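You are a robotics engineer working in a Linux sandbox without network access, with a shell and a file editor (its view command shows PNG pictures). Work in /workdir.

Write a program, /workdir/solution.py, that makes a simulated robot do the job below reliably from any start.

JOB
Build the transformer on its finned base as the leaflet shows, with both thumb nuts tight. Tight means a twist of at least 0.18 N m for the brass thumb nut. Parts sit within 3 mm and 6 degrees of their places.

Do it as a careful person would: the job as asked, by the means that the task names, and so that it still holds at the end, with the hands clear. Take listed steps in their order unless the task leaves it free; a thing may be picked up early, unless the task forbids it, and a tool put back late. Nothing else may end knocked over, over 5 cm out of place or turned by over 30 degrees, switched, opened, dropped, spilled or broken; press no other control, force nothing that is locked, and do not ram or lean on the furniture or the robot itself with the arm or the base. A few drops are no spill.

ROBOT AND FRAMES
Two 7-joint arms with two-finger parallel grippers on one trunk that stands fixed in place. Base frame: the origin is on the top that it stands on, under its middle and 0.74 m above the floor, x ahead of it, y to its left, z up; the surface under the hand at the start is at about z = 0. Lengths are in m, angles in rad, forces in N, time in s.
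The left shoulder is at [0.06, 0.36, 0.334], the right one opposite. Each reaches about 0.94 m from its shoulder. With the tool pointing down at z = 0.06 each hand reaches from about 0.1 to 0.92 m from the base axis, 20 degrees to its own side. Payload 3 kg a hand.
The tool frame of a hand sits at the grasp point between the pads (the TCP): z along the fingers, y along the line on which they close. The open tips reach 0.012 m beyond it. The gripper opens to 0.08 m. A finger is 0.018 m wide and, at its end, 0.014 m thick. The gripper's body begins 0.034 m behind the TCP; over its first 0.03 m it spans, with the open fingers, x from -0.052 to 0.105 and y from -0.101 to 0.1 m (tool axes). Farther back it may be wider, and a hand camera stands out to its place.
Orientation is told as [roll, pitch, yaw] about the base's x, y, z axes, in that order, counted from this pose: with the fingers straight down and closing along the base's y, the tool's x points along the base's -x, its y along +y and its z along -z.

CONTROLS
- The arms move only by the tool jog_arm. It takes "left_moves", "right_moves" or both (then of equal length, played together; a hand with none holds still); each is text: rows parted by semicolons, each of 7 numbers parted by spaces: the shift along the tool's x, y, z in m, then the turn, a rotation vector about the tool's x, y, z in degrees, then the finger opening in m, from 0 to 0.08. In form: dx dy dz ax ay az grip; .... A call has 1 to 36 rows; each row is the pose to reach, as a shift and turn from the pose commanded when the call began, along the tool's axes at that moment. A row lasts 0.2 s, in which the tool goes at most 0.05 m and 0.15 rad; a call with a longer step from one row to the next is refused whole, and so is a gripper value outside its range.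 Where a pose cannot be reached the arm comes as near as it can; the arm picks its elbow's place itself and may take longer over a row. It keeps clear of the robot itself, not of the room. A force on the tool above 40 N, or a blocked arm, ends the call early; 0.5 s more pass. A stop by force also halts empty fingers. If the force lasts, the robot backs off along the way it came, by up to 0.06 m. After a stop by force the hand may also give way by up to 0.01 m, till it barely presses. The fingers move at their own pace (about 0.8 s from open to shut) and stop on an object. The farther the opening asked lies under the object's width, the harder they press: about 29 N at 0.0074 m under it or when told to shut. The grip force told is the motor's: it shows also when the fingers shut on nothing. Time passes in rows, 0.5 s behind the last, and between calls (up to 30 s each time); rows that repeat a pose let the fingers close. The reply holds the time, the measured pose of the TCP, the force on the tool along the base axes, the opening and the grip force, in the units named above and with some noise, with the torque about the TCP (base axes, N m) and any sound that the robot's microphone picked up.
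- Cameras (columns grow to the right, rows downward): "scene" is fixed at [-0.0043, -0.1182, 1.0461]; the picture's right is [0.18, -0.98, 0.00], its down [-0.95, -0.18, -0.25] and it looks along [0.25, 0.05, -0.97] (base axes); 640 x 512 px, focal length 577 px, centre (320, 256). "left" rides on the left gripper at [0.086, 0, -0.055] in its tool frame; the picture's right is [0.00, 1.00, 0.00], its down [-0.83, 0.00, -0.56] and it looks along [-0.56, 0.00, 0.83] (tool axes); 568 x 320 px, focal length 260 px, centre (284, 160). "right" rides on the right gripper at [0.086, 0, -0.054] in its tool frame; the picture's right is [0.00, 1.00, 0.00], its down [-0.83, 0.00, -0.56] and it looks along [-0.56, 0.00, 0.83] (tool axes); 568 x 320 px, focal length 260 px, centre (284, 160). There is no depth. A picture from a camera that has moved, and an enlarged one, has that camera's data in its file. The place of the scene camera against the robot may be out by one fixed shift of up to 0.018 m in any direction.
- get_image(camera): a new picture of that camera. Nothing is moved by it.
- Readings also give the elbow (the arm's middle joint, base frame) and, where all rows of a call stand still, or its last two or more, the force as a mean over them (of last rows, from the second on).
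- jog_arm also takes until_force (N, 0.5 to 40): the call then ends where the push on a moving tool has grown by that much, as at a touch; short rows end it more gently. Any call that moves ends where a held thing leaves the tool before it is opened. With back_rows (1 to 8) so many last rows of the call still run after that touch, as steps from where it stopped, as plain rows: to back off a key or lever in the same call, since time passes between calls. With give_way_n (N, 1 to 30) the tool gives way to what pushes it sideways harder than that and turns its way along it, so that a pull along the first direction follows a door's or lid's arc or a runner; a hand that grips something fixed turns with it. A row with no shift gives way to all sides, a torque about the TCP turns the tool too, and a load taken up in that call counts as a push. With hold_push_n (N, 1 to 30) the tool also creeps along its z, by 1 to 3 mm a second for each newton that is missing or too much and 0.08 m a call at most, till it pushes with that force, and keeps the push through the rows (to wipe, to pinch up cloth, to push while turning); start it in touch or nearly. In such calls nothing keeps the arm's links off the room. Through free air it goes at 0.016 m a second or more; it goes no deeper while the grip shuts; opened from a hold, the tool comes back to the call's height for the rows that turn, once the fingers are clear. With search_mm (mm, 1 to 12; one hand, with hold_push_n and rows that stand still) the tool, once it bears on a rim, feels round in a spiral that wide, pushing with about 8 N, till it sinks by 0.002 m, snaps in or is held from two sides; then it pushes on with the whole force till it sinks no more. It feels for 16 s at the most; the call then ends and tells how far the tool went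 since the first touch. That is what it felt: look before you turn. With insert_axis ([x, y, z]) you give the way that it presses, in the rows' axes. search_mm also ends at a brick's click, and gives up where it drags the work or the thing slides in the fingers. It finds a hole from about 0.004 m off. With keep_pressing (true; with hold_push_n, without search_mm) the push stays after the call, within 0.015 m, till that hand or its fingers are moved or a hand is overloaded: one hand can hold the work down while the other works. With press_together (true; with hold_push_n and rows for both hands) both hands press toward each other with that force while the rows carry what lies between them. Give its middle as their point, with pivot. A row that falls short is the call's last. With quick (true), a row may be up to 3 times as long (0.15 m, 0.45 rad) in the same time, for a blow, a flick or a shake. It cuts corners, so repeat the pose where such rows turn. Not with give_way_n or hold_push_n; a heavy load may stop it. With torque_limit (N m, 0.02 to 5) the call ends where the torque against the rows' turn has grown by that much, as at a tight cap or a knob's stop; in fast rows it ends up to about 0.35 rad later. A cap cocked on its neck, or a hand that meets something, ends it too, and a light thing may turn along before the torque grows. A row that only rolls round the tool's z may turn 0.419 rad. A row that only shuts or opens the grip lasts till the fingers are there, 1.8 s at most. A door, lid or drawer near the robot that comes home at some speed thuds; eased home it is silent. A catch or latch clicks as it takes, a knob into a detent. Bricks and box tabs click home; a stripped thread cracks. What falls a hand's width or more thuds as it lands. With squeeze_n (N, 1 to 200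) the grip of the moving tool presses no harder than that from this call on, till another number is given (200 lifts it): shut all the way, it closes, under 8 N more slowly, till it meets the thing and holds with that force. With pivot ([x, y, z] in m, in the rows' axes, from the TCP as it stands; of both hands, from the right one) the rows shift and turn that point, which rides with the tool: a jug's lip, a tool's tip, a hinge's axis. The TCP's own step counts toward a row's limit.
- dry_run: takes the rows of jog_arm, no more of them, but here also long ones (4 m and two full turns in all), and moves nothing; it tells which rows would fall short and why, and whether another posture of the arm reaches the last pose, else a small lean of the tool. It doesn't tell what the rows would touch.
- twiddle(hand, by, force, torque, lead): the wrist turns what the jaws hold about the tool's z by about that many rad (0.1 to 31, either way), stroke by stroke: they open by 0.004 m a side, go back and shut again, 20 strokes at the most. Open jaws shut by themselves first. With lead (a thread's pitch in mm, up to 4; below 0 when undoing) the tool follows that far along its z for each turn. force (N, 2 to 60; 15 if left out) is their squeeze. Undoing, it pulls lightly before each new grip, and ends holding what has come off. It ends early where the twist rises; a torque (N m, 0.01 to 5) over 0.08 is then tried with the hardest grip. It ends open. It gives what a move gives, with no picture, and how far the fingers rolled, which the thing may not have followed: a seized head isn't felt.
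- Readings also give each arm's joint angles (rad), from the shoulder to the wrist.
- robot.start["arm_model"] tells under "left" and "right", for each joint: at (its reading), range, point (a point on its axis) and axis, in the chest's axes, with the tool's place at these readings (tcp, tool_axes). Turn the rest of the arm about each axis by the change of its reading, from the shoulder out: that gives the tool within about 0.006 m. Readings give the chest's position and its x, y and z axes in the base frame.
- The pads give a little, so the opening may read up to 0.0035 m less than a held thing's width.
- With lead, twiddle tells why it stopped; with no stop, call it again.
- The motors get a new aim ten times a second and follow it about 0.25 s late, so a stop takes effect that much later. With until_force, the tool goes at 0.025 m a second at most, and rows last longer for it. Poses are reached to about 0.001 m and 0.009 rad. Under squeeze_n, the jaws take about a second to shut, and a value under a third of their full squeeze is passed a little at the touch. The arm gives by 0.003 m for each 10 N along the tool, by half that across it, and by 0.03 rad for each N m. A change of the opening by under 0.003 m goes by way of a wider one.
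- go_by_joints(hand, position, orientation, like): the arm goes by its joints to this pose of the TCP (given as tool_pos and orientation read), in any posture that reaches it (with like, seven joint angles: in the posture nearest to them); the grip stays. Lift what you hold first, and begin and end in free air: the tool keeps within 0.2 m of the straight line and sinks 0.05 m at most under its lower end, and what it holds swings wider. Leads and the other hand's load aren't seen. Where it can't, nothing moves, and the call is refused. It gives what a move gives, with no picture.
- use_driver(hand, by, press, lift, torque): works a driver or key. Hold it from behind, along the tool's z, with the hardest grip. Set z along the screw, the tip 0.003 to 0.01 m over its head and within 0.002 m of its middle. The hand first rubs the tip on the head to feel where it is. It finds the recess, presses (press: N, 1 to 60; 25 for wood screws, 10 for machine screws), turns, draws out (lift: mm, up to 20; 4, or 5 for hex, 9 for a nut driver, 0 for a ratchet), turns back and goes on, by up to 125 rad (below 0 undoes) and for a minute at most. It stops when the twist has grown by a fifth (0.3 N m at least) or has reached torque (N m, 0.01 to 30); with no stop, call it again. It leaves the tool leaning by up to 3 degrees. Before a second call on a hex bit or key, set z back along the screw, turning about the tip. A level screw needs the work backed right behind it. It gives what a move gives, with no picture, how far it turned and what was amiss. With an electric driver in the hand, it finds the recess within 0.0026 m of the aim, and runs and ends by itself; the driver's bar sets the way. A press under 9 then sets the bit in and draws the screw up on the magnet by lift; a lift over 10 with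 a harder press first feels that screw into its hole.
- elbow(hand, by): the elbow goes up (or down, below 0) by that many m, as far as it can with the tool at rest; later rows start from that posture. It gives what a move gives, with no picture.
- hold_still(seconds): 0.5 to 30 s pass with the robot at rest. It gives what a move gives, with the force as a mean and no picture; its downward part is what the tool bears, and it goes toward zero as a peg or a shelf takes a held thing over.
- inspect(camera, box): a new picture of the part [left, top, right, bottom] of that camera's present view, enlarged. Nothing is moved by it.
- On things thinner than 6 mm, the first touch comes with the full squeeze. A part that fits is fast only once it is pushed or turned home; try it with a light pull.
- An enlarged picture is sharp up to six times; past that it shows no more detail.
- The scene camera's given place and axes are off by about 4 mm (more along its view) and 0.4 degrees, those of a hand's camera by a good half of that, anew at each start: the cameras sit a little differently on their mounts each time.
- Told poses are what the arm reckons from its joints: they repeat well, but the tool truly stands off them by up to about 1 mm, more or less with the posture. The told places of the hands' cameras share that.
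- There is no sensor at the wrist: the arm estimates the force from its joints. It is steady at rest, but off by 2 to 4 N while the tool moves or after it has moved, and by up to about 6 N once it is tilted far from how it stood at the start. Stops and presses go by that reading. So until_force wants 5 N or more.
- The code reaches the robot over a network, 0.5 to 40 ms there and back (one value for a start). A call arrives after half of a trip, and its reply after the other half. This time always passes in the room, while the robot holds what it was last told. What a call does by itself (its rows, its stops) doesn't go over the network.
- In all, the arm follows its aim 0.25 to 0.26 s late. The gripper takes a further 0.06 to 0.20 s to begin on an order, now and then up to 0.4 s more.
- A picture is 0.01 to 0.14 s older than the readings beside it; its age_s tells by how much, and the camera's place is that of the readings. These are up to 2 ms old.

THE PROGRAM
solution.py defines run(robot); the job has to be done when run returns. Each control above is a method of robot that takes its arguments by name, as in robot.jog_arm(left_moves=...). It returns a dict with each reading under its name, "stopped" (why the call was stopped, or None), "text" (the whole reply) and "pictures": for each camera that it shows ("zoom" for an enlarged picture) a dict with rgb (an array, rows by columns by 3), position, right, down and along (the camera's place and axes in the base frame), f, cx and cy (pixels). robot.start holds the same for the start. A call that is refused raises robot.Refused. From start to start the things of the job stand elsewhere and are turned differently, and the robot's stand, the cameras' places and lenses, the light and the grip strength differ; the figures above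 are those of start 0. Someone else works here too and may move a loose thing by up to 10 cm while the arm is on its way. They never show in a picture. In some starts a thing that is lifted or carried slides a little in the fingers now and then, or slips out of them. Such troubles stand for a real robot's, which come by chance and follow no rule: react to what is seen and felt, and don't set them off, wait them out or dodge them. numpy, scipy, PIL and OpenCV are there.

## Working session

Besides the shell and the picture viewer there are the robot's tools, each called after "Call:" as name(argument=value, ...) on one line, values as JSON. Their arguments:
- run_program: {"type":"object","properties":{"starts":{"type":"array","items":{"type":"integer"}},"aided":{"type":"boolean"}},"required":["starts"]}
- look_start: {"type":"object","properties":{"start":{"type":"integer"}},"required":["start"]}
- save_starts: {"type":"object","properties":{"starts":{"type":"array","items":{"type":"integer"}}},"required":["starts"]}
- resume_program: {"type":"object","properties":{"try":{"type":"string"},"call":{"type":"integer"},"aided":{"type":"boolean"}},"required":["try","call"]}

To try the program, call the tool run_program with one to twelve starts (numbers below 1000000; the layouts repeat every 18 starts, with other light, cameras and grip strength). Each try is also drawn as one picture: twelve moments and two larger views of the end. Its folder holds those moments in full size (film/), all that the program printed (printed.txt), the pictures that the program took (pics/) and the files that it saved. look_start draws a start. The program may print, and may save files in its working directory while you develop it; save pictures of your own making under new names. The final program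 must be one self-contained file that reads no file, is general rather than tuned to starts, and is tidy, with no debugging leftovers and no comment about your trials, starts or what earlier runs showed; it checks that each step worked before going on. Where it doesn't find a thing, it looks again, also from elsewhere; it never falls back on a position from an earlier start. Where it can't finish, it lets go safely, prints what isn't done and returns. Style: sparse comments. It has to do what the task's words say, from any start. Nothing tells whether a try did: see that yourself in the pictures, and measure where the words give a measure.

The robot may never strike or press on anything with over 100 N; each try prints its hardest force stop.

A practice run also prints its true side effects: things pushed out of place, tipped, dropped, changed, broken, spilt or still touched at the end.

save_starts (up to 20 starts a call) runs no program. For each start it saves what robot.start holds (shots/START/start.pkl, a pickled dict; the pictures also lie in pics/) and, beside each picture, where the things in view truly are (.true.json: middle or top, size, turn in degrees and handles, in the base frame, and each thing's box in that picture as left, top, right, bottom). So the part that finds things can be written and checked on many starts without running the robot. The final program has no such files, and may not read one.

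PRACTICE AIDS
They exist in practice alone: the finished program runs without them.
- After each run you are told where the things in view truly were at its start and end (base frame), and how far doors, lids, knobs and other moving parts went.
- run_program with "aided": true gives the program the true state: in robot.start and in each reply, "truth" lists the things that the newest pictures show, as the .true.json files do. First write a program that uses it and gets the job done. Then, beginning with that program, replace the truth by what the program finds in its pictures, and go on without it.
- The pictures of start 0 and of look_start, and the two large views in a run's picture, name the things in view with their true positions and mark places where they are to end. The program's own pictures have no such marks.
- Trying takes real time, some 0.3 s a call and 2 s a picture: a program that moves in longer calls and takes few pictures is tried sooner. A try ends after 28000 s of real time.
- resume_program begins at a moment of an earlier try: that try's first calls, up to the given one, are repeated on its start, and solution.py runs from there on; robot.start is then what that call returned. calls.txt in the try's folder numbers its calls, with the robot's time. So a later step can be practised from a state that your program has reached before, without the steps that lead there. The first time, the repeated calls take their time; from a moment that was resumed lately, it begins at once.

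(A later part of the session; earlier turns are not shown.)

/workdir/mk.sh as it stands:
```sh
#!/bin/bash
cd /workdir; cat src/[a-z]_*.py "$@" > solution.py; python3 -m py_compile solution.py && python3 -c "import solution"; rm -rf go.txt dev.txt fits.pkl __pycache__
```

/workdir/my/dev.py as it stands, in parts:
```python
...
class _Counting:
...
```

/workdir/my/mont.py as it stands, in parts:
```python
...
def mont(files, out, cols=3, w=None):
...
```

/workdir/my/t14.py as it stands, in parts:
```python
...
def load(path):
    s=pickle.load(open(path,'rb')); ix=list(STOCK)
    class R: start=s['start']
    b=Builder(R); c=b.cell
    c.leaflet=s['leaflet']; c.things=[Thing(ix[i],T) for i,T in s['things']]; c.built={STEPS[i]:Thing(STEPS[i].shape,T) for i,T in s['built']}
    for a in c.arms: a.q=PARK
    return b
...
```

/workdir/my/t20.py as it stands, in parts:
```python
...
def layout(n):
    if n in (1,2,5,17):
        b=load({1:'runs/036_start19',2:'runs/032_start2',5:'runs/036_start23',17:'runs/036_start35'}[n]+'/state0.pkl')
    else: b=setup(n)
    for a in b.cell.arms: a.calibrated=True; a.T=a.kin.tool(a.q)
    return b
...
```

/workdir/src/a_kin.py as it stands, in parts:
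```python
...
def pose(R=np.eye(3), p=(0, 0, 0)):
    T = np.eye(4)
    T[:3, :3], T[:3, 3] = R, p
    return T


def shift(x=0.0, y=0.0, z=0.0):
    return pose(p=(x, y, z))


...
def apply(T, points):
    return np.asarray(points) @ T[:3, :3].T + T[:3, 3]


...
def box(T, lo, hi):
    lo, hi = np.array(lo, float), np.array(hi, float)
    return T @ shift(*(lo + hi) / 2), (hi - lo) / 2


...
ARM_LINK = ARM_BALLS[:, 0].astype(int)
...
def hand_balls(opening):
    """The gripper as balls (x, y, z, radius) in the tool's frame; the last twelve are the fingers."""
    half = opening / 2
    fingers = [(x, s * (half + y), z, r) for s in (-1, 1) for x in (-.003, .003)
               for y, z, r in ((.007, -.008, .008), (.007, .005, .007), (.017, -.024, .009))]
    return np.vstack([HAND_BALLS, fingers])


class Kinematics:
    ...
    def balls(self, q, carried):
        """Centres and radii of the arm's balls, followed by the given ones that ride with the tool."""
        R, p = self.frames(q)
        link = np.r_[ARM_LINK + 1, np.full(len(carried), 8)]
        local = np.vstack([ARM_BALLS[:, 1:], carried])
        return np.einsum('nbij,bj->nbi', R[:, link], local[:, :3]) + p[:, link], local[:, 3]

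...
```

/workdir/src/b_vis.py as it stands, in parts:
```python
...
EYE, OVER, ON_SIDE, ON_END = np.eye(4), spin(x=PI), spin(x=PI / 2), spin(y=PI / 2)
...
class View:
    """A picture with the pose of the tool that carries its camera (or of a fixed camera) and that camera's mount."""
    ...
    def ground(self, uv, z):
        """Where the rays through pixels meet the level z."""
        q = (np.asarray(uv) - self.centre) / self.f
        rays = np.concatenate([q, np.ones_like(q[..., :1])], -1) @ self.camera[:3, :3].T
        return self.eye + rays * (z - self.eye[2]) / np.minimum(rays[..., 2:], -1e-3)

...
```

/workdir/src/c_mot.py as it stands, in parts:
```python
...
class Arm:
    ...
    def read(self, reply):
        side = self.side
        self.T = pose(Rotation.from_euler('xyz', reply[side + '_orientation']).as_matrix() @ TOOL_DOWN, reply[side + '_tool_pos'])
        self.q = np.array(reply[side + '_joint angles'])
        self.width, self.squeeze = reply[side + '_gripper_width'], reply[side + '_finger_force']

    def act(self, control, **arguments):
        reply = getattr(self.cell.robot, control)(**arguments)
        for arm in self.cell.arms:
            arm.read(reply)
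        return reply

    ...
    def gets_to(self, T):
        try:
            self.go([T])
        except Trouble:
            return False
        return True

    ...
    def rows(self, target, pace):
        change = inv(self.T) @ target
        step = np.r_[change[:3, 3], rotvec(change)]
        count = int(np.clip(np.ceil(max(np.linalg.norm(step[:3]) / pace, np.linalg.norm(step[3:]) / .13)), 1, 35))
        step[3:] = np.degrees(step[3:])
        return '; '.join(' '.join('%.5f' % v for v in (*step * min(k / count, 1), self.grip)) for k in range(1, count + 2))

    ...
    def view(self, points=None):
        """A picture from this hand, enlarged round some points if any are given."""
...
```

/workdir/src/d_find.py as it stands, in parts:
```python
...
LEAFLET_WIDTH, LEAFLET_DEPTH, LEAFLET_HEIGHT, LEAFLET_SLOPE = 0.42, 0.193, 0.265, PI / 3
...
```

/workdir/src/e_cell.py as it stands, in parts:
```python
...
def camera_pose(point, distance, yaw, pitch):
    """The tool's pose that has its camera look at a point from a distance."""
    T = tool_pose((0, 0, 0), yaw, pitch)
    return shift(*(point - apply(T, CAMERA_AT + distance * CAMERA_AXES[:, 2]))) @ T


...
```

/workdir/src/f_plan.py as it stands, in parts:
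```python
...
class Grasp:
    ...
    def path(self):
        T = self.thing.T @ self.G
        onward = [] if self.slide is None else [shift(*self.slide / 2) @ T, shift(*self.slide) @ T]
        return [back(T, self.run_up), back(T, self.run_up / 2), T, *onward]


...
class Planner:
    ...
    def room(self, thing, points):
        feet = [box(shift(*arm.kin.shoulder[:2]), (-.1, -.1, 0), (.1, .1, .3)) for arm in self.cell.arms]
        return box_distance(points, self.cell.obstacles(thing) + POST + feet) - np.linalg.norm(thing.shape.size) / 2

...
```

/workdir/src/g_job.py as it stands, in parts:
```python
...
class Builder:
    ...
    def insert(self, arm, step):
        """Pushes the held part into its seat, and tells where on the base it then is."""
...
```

View /workdir/runs/038_start21/film.png

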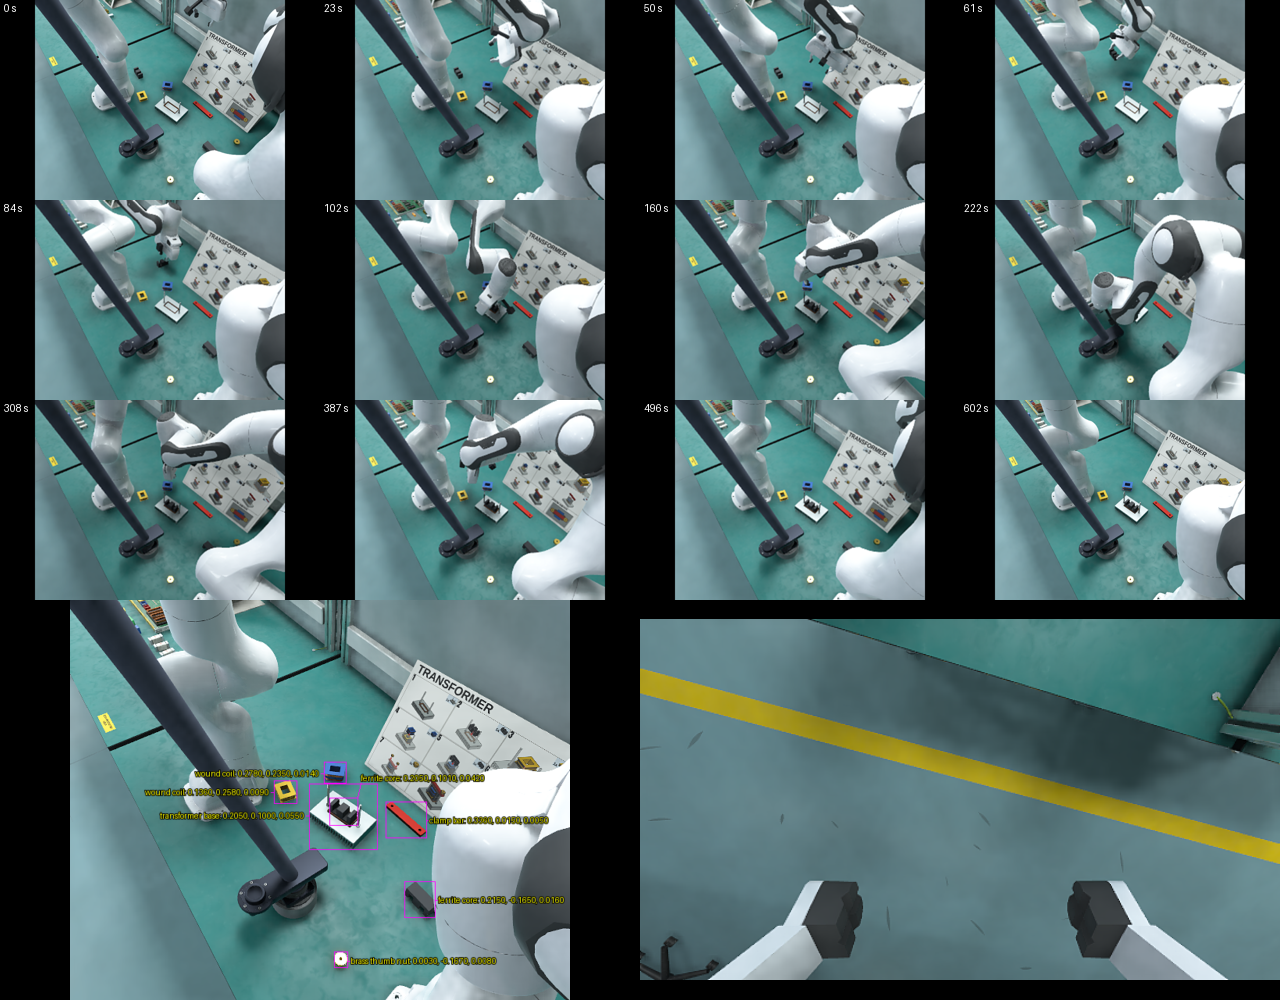

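```bash
cd /workdir && ls runs/038_start21/film runs/038_start21/pics | head -60; cat runs/038_start21/pics/000_scene.json 2>/dev/null | head -30
```

```text
runs/038_start21/film:
00_0s.png
01_23s.png
02_50s.png
03_61s.png
04_84s.png
05_102s.png
06_160s.png
07_222s.png
08_308s.png
09_387s.png
10_496s.png
11_602s.png

runs/038_start21/pics:
000_left.json
000_left.png
000_right.json
000_right.png
000_scene.json
000_scene.png
007_left.json
007_left.png
008_left.json
008_left.png
009_zoom.json
009_zoom.png
010_zoom.json
010_zoom.png
011_zoom.json
011_zoom.png
012_zoom.json
012_zoom.png
013_zoom.json
013_zoom.png
014_zoom.json
014_zoom.png
015_zoom.json
015_zoom.png
017_zoom.json
017_zoom.png
018_zoom.json
018_zoom.png
019_zoom.json
019_zoom.png
020_zoom.json
020_zoom.png
022_left.json
022_left.png
023_zoom.json
023_zoom.png
024_zoom.json
024_zoom.png
030_zoom.json
030_zoom.png
033_left.json
033_left.png
036_zoom.json
036_zoom.png
039_zoom.json
{"position": [-0.1591, -0.3497, 0.8184], "right": [0.8247, -0.5656, 0.0], "down": [-0.4463, -0.6508, -0.6142], "along": [0.3474, 0.5065, -0.7892], "f": 511.9, "cx": 320.0, "cy": 256.0, "age_s": 0.086}
```

```bash
cd /workdir && cat > my/p7.py <<'EOF'

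def run(robot):
    b = Builder(_Counting(robot)); c = b.cell
    arms = c.arms
    arms[0].act('jog_arm', **{arm.side + '_moves': arm.rows(shift(z=.1) @ arm.T, .03) for arm in arms})
    c.furniture = lambda: [box(EYE, (.33, -.35, 0), (1, .55, LEAFLET_HEIGHT)), box(EYE, (.5, -2, 0), (2, 2, 2))]
    out = []
    for side, x, y, z, yaw, pitch in [('left', .2, .15, .5, 0, 1.0), ('left', .2, .2, .5, .7, 1.0), ('left', .22, .1, .5, -.5, 1.0),
                                      ('right', .2, -.15, .5, 0, 1.0), ('right', .2, -.2, .5, -.7, 1.0), ('right', .22, -.1, .5, .5, 1.0), ('right', .2, -.15, .35, -.3, 1.3)]:
        arm = next(arm for arm in arms if arm.side == side)
        if arm.gets_to(camera_pose(np.array([x, y, z]), 0, yaw, pitch)):
            v = arm.view(); out.append((v.rgb, v.camera, v.f)); print(side, x, y, z, yaw, pitch)
    _pk.dump(out, open('room.pkl', 'wb'))
EOF
./mk.sh my/dev.py my/p7.py; cat my/mont.py
```

```text
import sys, cv2, numpy as np
def mont(files, out, cols=3, w=None):
    ims=[cv2.imread(f) if isinstance(f,str) else f for f in files]
    if w: ims=[cv2.resize(i,(w,int(i.shape[0]*w/i.shape[1])),interpolation=cv2.INTER_AREA) for i in ims]
    H=max(i.shape[0] for i in ims); W=max(i.shape[1] for i in ims)
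    rows=(len(ims)+cols-1)//cols
    o=np.zeros((H*rows,W*cols,3),np.uint8)
    for k,i in enumerate(ims):
        o[k//cols*H:k//cols*H+i.shape[0],k%cols*W:k%cols*W+i.shape[1]]=i
        if isinstance(files[k],str): cv2.putText(o,files[k].split('/')[-1][:-4],(k%cols*W+4,k//cols*H+16),0,.5,(255,0,255),1)
    cv2.imwrite(out,o)
if __name__=='__main__':
    mont(sys.argv[4:],sys.argv[1],int(sys.argv[2]),int(sys.argv[3]))
```

Call:
run_program(starts=[21,43])

```text
start 21: the program ran to its end; ended at 27 s after 21 calls; force stops 0; side effects: none; picture: runs/039_start21/film.png
truly, at the start (base frame, m): transformer base middle [0.205, 0.1, 0.055], turned 104.0 degrees; ferrite core middle [0.2, 0.409, 0.016], turned -96.0 degrees; wound coil middle [0.131, 0.256, 0.009], turned 167.0 degrees; wound coil middle [0.278, 0.235, 0.014], turned 46.0 degrees; ferrite core middle [0.215, -0.165, 0.016], turned -88.0 degrees; clamp bar middle [0.336, 0.015, 0.005], turned -86.0 degrees; brass thumb nut middle [0.338, -0.203, 0.008], turned -174.0 degrees; brass thumb nut middle [0.003, -0.167, 0.008], turned 66.0 degrees; leaflet middle [0.487, 0.021, 0.133], turned -84.0 degrees
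truly, at the end (base frame, m): transformer base middle [0.205, 0.1, 0.055], turned 104.0 degrees; ferrite core middle [0.2, 0.409, 0.016], turned -96.0 degrees; wound coil middle [0.131, 0.256, 0.009], turned 167.0 degrees; wound coil middle [0.278, 0.235, 0.014], turned 46.0 degrees; ferrite core middle [0.215, -0.165, 0.016], turned -88.0 degrees; clamp bar middle [0.336, 0.015, 0.005], turned -86.0 degrees; brass thumb nut middle [0.338, -0.203, 0.008], turned -174.0 degrees; brass thumb nut middle [0.003, -0.167, 0.008], turned 66.0 degrees; leaflet middle [0.487, 0.021, 0.133], turned -84.0 degrees
left 0.2 0.15 0.5 0 1.0
left 0.2 0.2 0.5 0.7 1.0
left 0.22 0.1 0.5 -0.5 1.0
right 0.2 -0.15 0.5 0 1.0
right 0.2 -0.2 0.5 -0.7 1.0
right 0.22 -0.1 0.5 0.5 1.0

start 43: the program ran to its end; ended at 26 s after 21 calls; force stops 0; side effects: none; picture: runs/039_start43/film.png
truly, at the start (base frame, m): transformer base middle [0.192, 0.068, 0.055], turned -160.0 degrees; ferrite core middle [0.227, -0.058, 0.016], turned 4.0 degrees; wound coil middle [0.223, 0.236, 0.009], turned 144.0 degrees; wound coil middle [0.006, 0.099, 0.014], turned -123.0 degrees; ferrite core middle [0.141, -0.087, 0.016], turned -106.0 degrees; clamp bar middle [0.051, -0.164, 0.005], turned 103.0 degrees; brass thumb nut middle [0.425, -0.212, 0.008], turned -67.0 degrees; brass thumb nut middle [0.296, -0.455, 0.008], turned -110.0 degrees; leaflet middle [0.46, 0.042, 0.133], turned -97.0 degrees
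truly, at the end (base frame, m): transformer base middle [0.192, 0.068, 0.055], turned -160.0 degrees; ferrite core middle [0.227, -0.058, 0.016], turned 4.0 degrees; wound coil middle [0.223, 0.236, 0.009], turned 144.0 degrees; wound coil middle [0.006, 0.099, 0.014], turned -123.0 degrees; ferrite core middle [0.141, -0.087, 0.016], turned -106.0 degrees; clamp bar middle [0.051, -0.164, 0.005], turned 103.0 degrees; brass thumb nut middle [0.296, -0.455, 0.008], turned -110.0 degrees; leaflet middle [0.46, 0.042, 0.133], turned -97.0 degrees
left 0.2 0.15 0.5 0 1.0
left 0.2 0.2 0.5 0.7 1.0
left 0.22 0.1 0.5 -0.5 1.0
right 0.2 -0.15 0.5 0 1.0
right 0.2 -0.2 0.5 -0.7 1.0
right 0.22 -0.1 0.5 0.5 1.0
```

```bash
cd /workdir && python3 - <<'EOF'
import pickle,cv2,sys
sys.path.insert(0,'my'); from mont import mont
ims=[]
for s in (21,43):
    o=pickle.load(open(f'runs/039_start{s}/room.pkl','rb'))
    ims+=[o[k][0][:,:,::-1].copy() for k in (1,0,2,5,3,4)]
mont(ims,'my/a.png',3)
EOF
```

```text
(no output)
```

View /workdir/my/a.png

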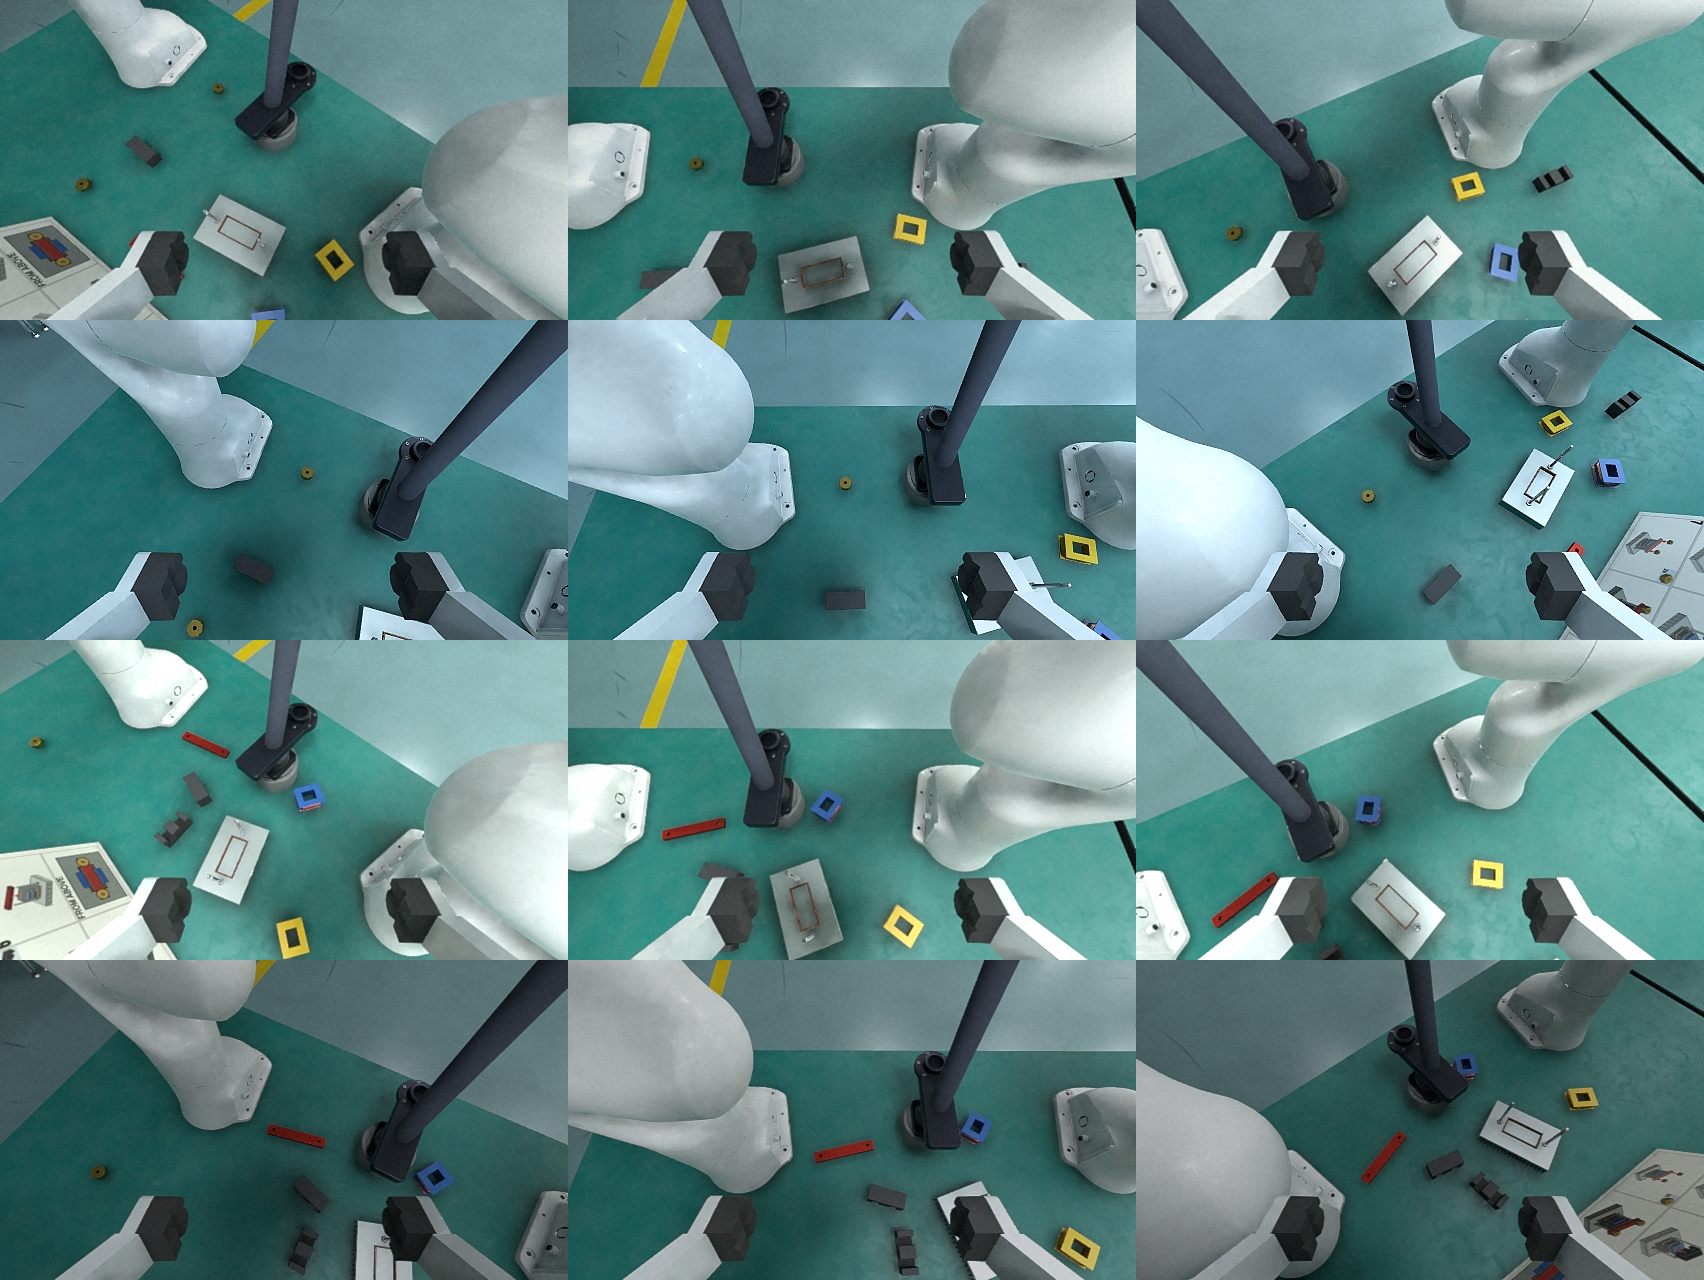

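```bash
cd /workdir && python3 - <<'EOF'
s=open('my/p7.py').read()
a=s.index("[('left', .2, .15"); b=s.index("]:",a)
s=s[:a]+"[('left', .25, .25, .5, 0, -.9), ('left', .22, .35, .55, .7, -.9), ('left', .25, .15, .5, -.5, -.9), ('left', .25, .25, .6, 0, -1.4), ('right', .25, -.25, .5, 0, -.9), ('right', .22, -.35, .55, -.7, -.9), ('right', .25, -.15, .5, .5, -.9), ('right', .25, -.25, .6, -.2, -1.4),('right', .25, -.15, .5, 0, -.5)"+s[b:]
open('my/p7.py','w').write(s)
EOF
./mk.sh my/dev.py my/p7.py
```

```text
(no output)
```

Call:
run_program(starts=[21,43])

```text
start 21: the program ran to its end; ended at 41 s after 39 calls; force stops 0; side effects: none; picture: runs/040_start21/film.png
truly, at the start (base frame, m): transformer base middle [0.205, 0.1, 0.055], turned 104.0 degrees; ferrite core middle [0.2, 0.409, 0.016], turned -96.0 degrees; wound coil middle [0.131, 0.256, 0.009], turned 167.0 degrees; wound coil middle [0.278, 0.235, 0.014], turned 46.0 degrees; ferrite core middle [0.215, -0.165, 0.016], turned -88.0 degrees; clamp bar middle [0.336, 0.015, 0.005], turned -86.0 degrees; brass thumb nut middle [0.338, -0.203, 0.008], turned -174.0 degrees; brass thumb nut middle [0.003, -0.167, 0.008], turned 66.0 degrees; leaflet middle [0.487, 0.021, 0.133], turned -84.0 degrees
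truly, at the end (base frame, m): transformer base middle [0.205, 0.1, 0.055], turned 104.0 degrees; ferrite core middle [0.2, 0.409, 0.016], turned -96.0 degrees; wound coil middle [0.131, 0.256, 0.009], turned 167.0 degrees; wound coil middle [0.278, 0.235, 0.014], turned 46.0 degrees
left 0.25 0.25 0.5 0 -0.9
left 0.22 0.35 0.55 0.7 -0.9
left 0.25 0.15 0.5 -0.5 -0.9
left 0.25 0.25 0.6 0 -1.4
right 0.25 -0.25 0.5 0 -0.9
right 0.22 -0.35 0.55 -0.7 -0.9
right 0.25 -0.15 0.5 0.5 -0.9
right 0.25 -0.25 0.6 -0.2 -1.4
right 0.25 -0.15 0.5 0 -0.5

start 43: the program ran to its end; ended at 40 s after 39 calls; force stops 0; side effects: none; picture: runs/040_start43/film.png
truly, at the start (base frame, m): transformer base middle [0.192, 0.068, 0.055], turned -160.0 degrees; ferrite core middle [0.227, -0.058, 0.016], turned 4.0 degrees; wound coil middle [0.223, 0.236, 0.009], turned 144.0 degrees; wound coil middle [0.006, 0.099, 0.014], turned -123.0 degrees; ferrite core middle [0.141, -0.087, 0.016], turned -106.0 degrees; clamp bar middle [0.051, -0.164, 0.005], turned 103.0 degrees; brass thumb nut middle [0.425, -0.212, 0.008], turned -67.0 degrees; brass thumb nut middle [0.296, -0.455, 0.008], turned -110.0 degrees; leaflet middle [0.46, 0.042, 0.133], turned -97.0 degrees
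truly, at the end (base frame, m): transformer base middle [0.192, 0.068, 0.055], turned -160.0 degrees; ferrite core middle [0.227, -0.058, 0.016], turned 4.0 degrees; wound coil middle [0.223, 0.236, 0.009], turned 144.0 degrees; wound coil middle [0.006, 0.099, 0.014], turned -123.0 degrees; ferrite core middle [0.141, -0.087, 0.016], turned -106.0 degrees; clamp bar middle [0.051, -0.164, 0.005], turned 103.0 degrees; brass thumb nut middle [0.425, -0.212, 0.008], turned -67.0 degrees
left 0.25 0.25 0.5 0 -0.9
left 0.22 0.35 0.55 0.7 -0.9
left 0.25 0.15 0.5 -0.5 -0.9
left 0.25 0.25 0.6 0 -1.4
right 0.25 -0.25 0.5 0 -0.9
right 0.22 -0.35 0.55 -0.7 -0.9
right 0.25 -0.15 0.5 0.5 -0.9
right 0.25 -0.25 0.6 -0.2 -1.4
right 0.25 -0.15 0.5 0 -0.5
```

```bash
cd /workdir && python3 - <<'EOF'
import pickle,cv2,sys
sys.path.insert(0,'my'); from mont import mont
ims=[]
for s in (21,43):
    o=pickle.load(open(f'runs/040_start{s}/room.pkl','rb'))
    ims+=[k[0][:,:,::-1].copy() for k in o][:9 if s==21 else 3]
mont(ims,'my/a.png',3)
EOF
```

```text
(no output)
```

View /workdir/my/a.png

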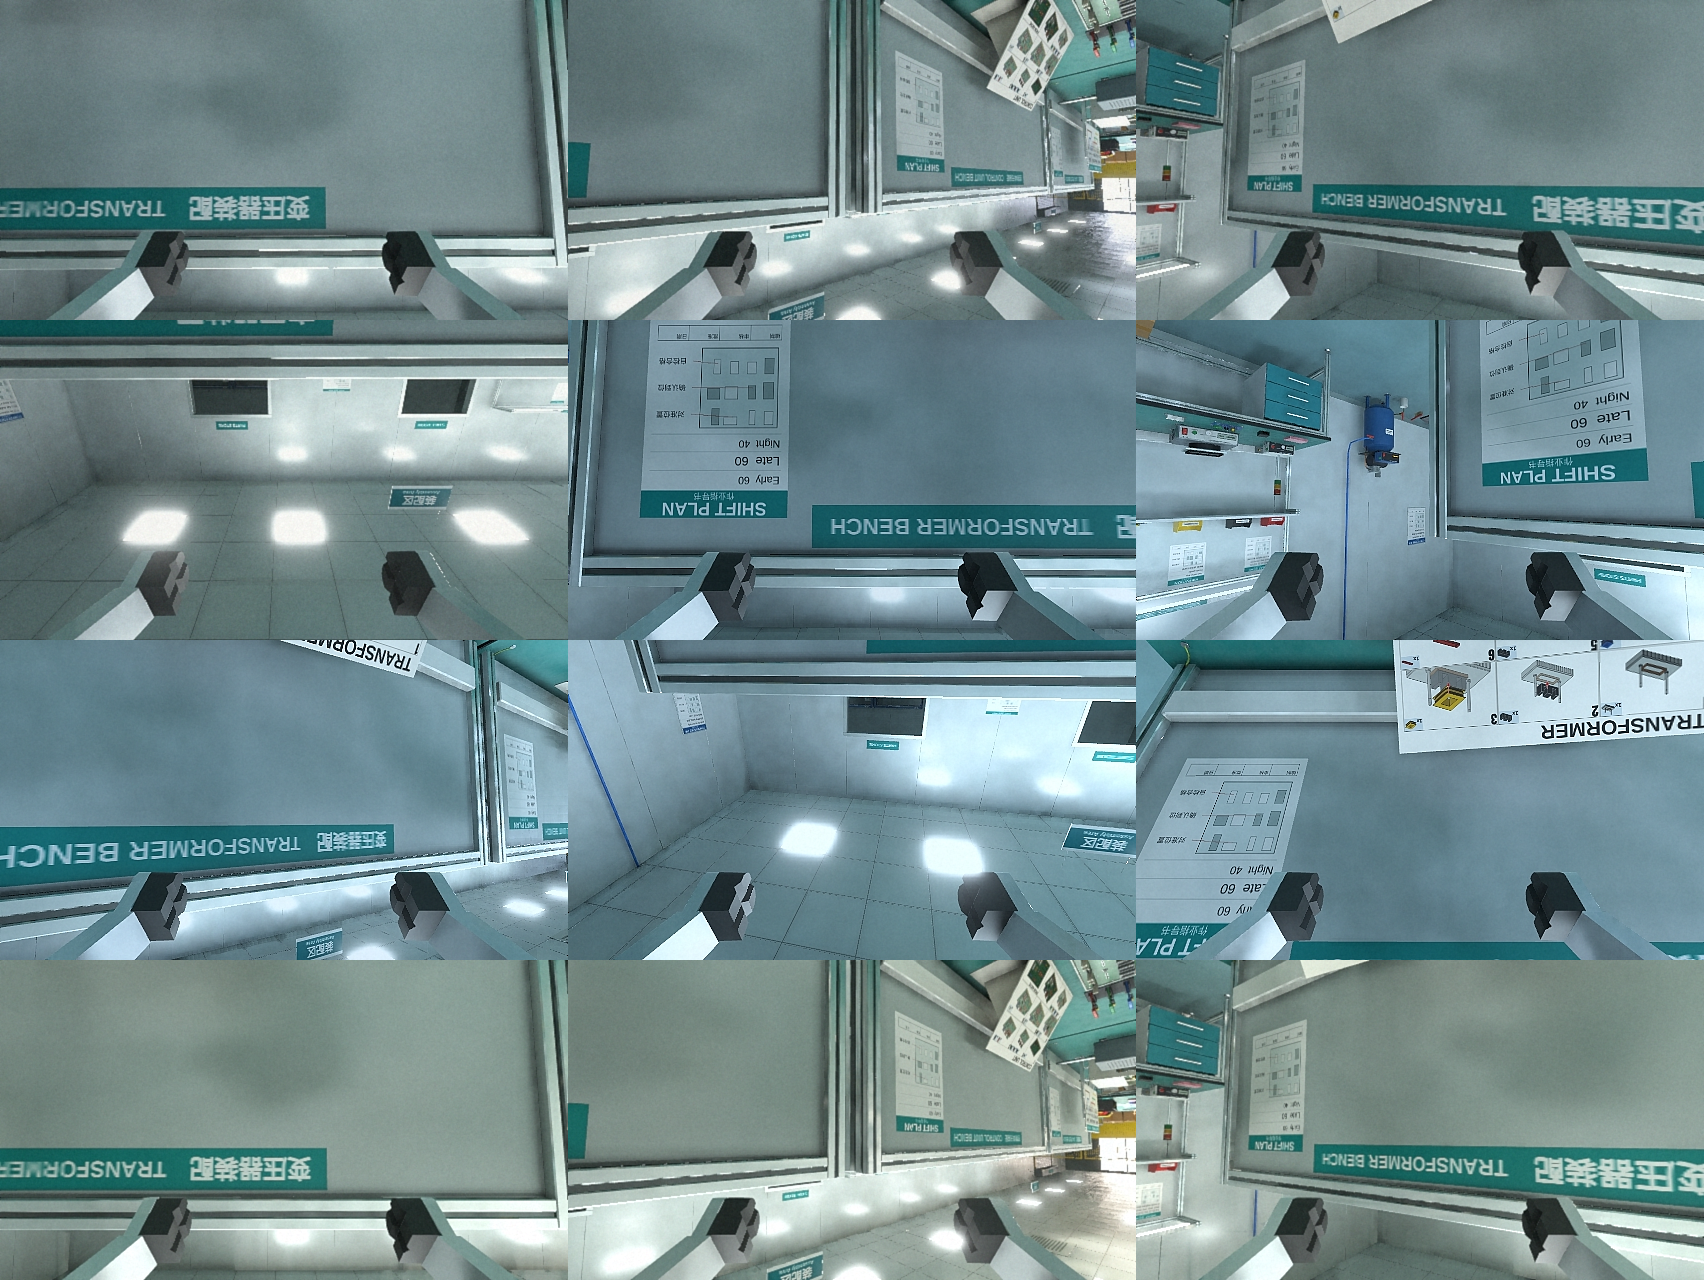

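```bash
cd /workdir && cat > my/t28.py <<'EOF'
exec(open('my/t20.py').read().rsplit("if __name__",1)[0])
b=layout(3); L,R=b.cell.arms
for name,a,q in [('21',R,[-0.73,-0.17,0.56,2.15,-0.38,1.62,-0.83]),('21',R,[-0.32,0.1,0.65,2.13,-0.48,1.51,-0.07]),('21',R,[0.17,0.01,0.33,2.06,-0.19,1.11,-0.1]),('43',L,[-0.41,-0.34,0.83,2.19,-0.2,0.95,-0.8]),('43',R,[-0.65,-0.41,0.48,2.28,1.7,0.13,-1.28])]:
    c,r=a.kin.balls(np.array(q),hand_balls(.08)); c=c[0]; k=(c[:,0]+r).argmax(); print(name,k-len(ARM_LINK),c[k],c[k,0]+r[k])
for n in range(18):
    b=layout(n); c=b.cell; st=c.robot.start; o=''
    for cam in ('scene',):
        p=st['pictures'][cam]; v=View(p,pose(np.c_[p['right'],p['down'],p['along']],p['position']))
        red,green,blue=np.log(v.image+8).transpose(2,0,1); m=((green-red>.35)&(blue-green<.05)).astype(np.uint8)
        n_,lab,stats,_=cv2.connectedComponentsWithStats(cv2.morphologyEx(m,cv2.MORPH_OPEN,np.ones((3,3)))); m=np.isin(lab,1+np.flatnonzero(stats[1:,4]>800))
        P=v.ground(np.argwhere(m)[:,::-1].astype(float),0); P=P[np.abs(P[:,1])<.6]
        o+=' teal x %s'%np.percentile(P[:,0],[.1,99.9]).round(3)
    rear=max(apply(c.leaflet,(LEAFLET_DEPTH,s*LEAFLET_WIDTH/2,0))[0] for s in (-1,1))
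    print(n,'leaflet mid',apply(c.leaflet,(.0965,0,0))[:2],'rear %.3f'%rear,o,'tools',st['left_tool_pos'],st['right_tool_pos'])
EOF
OMP_NUM_THREADS=1 python3 my/t28.py
```

```text
21 -3 [ 0.572 -0.418  0.56 ] 0.6175488470118579
21 -3 [ 0.583 -0.169  0.46 ] 0.6288299531319403
21 0 [ 0.598 -0.177  0.396] 0.6204643085024368
43 8 [0.601 0.162 0.5  ] 0.6234427931057365
43 30 [ 0.614 -0.453  0.548] 0.6207124538274947
0 leaflet mid [ 0.515 -0.03 ] rear 0.626  teal x [-0.141  0.674] tools [0.5215, 0.0258, 0.2537] [0.4268, -0.4113, 0.2523]
1 leaflet mid [ 0.578 -0.042] rear 0.694  teal x [0.083 0.712] tools [0.5575, 0.0491, 0.2643] [0.4276, -0.3096, 0.2983]
2 leaflet mid [0.574 0.14 ] rear 0.675  teal x [0.117 0.715] tools [0.5312, 0.3114, 0.2845] [0.5564, -0.1254, 0.3374]
3 leaflet mid [0.487 0.021] rear 0.605  teal x [-0.207  0.598] tools [0.4745, 0.2715, 0.3017] [0.4737, -0.1057, 0.2625]
4 leaflet mid [0.589 0.024] rear 0.703  teal x [-0.105  0.717] tools [0.6046, 0.0015, 0.2922] [0.4339, -0.5176, 0.3505]
5 leaflet mid [ 0.555 -0.085] rear 0.683  teal x [0.124 0.707] tools [0.6347, 0.155, 0.3456] [0.5781, -0.2879, 0.3157]
6 leaflet mid [0.508 0.027] rear 0.608  teal x [-0.163  0.661] tools [0.614, 0.3313, 0.2585] [0.5441, -0.1331, 0.3133]
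7 leaflet mid [0.46  0.043] rear 0.581  teal x [-0.185  0.63 ] tools [0.4815, 0.2857, 0.2821] [0.4547, -0.1689, 0.3164]
8 leaflet mid [0.555 0.213] rear 0.662  teal x [-0.081  0.728] tools [0.4423, 0.4257, 0.3543] [0.6324, -0.0497, 0.3263]
9 leaflet mid [0.584 0.025] rear 0.709  teal x [0.038 0.679] tools [0.5653, 0.1528, 0.2913] [0.5293, -0.2812, 0.2681]
10 leaflet mid [0.512 0.077] rear 0.637  teal x [-0.137  0.68 ] tools [0.4839, 0.0327, 0.2977] [0.4263, -0.304, 0.2913]
11 leaflet mid [0.528 0.132] rear 0.632  teal x [-0.095  0.729] tools [0.5674, 0.211, 0.3493] [0.5896, -0.2896, 0.2555]
12 leaflet mid [0.568 0.071] rear 0.675  teal x [0.111 0.7  ] tools [0.5199, 0.1426, 0.3517] [0.5127, -0.3178, 0.2669]
13 leaflet mid [0.561 0.153] rear 0.679  teal x [-0.093  0.734] tools [0.6023, 0.2717, 0.2912] [0.6634, -0.2095, 0.3507]
14 leaflet mid [ 0.569 -0.007] rear 0.680  teal x [0.136 0.721] tools [0.5068, 0.2318, 0.2458] [0.4761, -0.2429, 0.3264]
15 leaflet mid [ 0.59 -0.04] rear 0.704  teal x [-0.104  0.709] tools [0.5577, 0.2265, 0.2503] [0.6319, -0.2939, 0.282]
16 leaflet mid [0.595 0.081] rear 0.709  teal x [-0.111  0.654] tools [0.5729, 0.3202, 0.3119] [0.4822, -0.1774, 0.3143]
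17 leaflet mid [ 0.563 -0.012] rear 0.721  teal x [-0.011  0.67 ] tools [0.6227, 0.2319, 0.2726] [0.5348, -0.1556, 0.2865]
```

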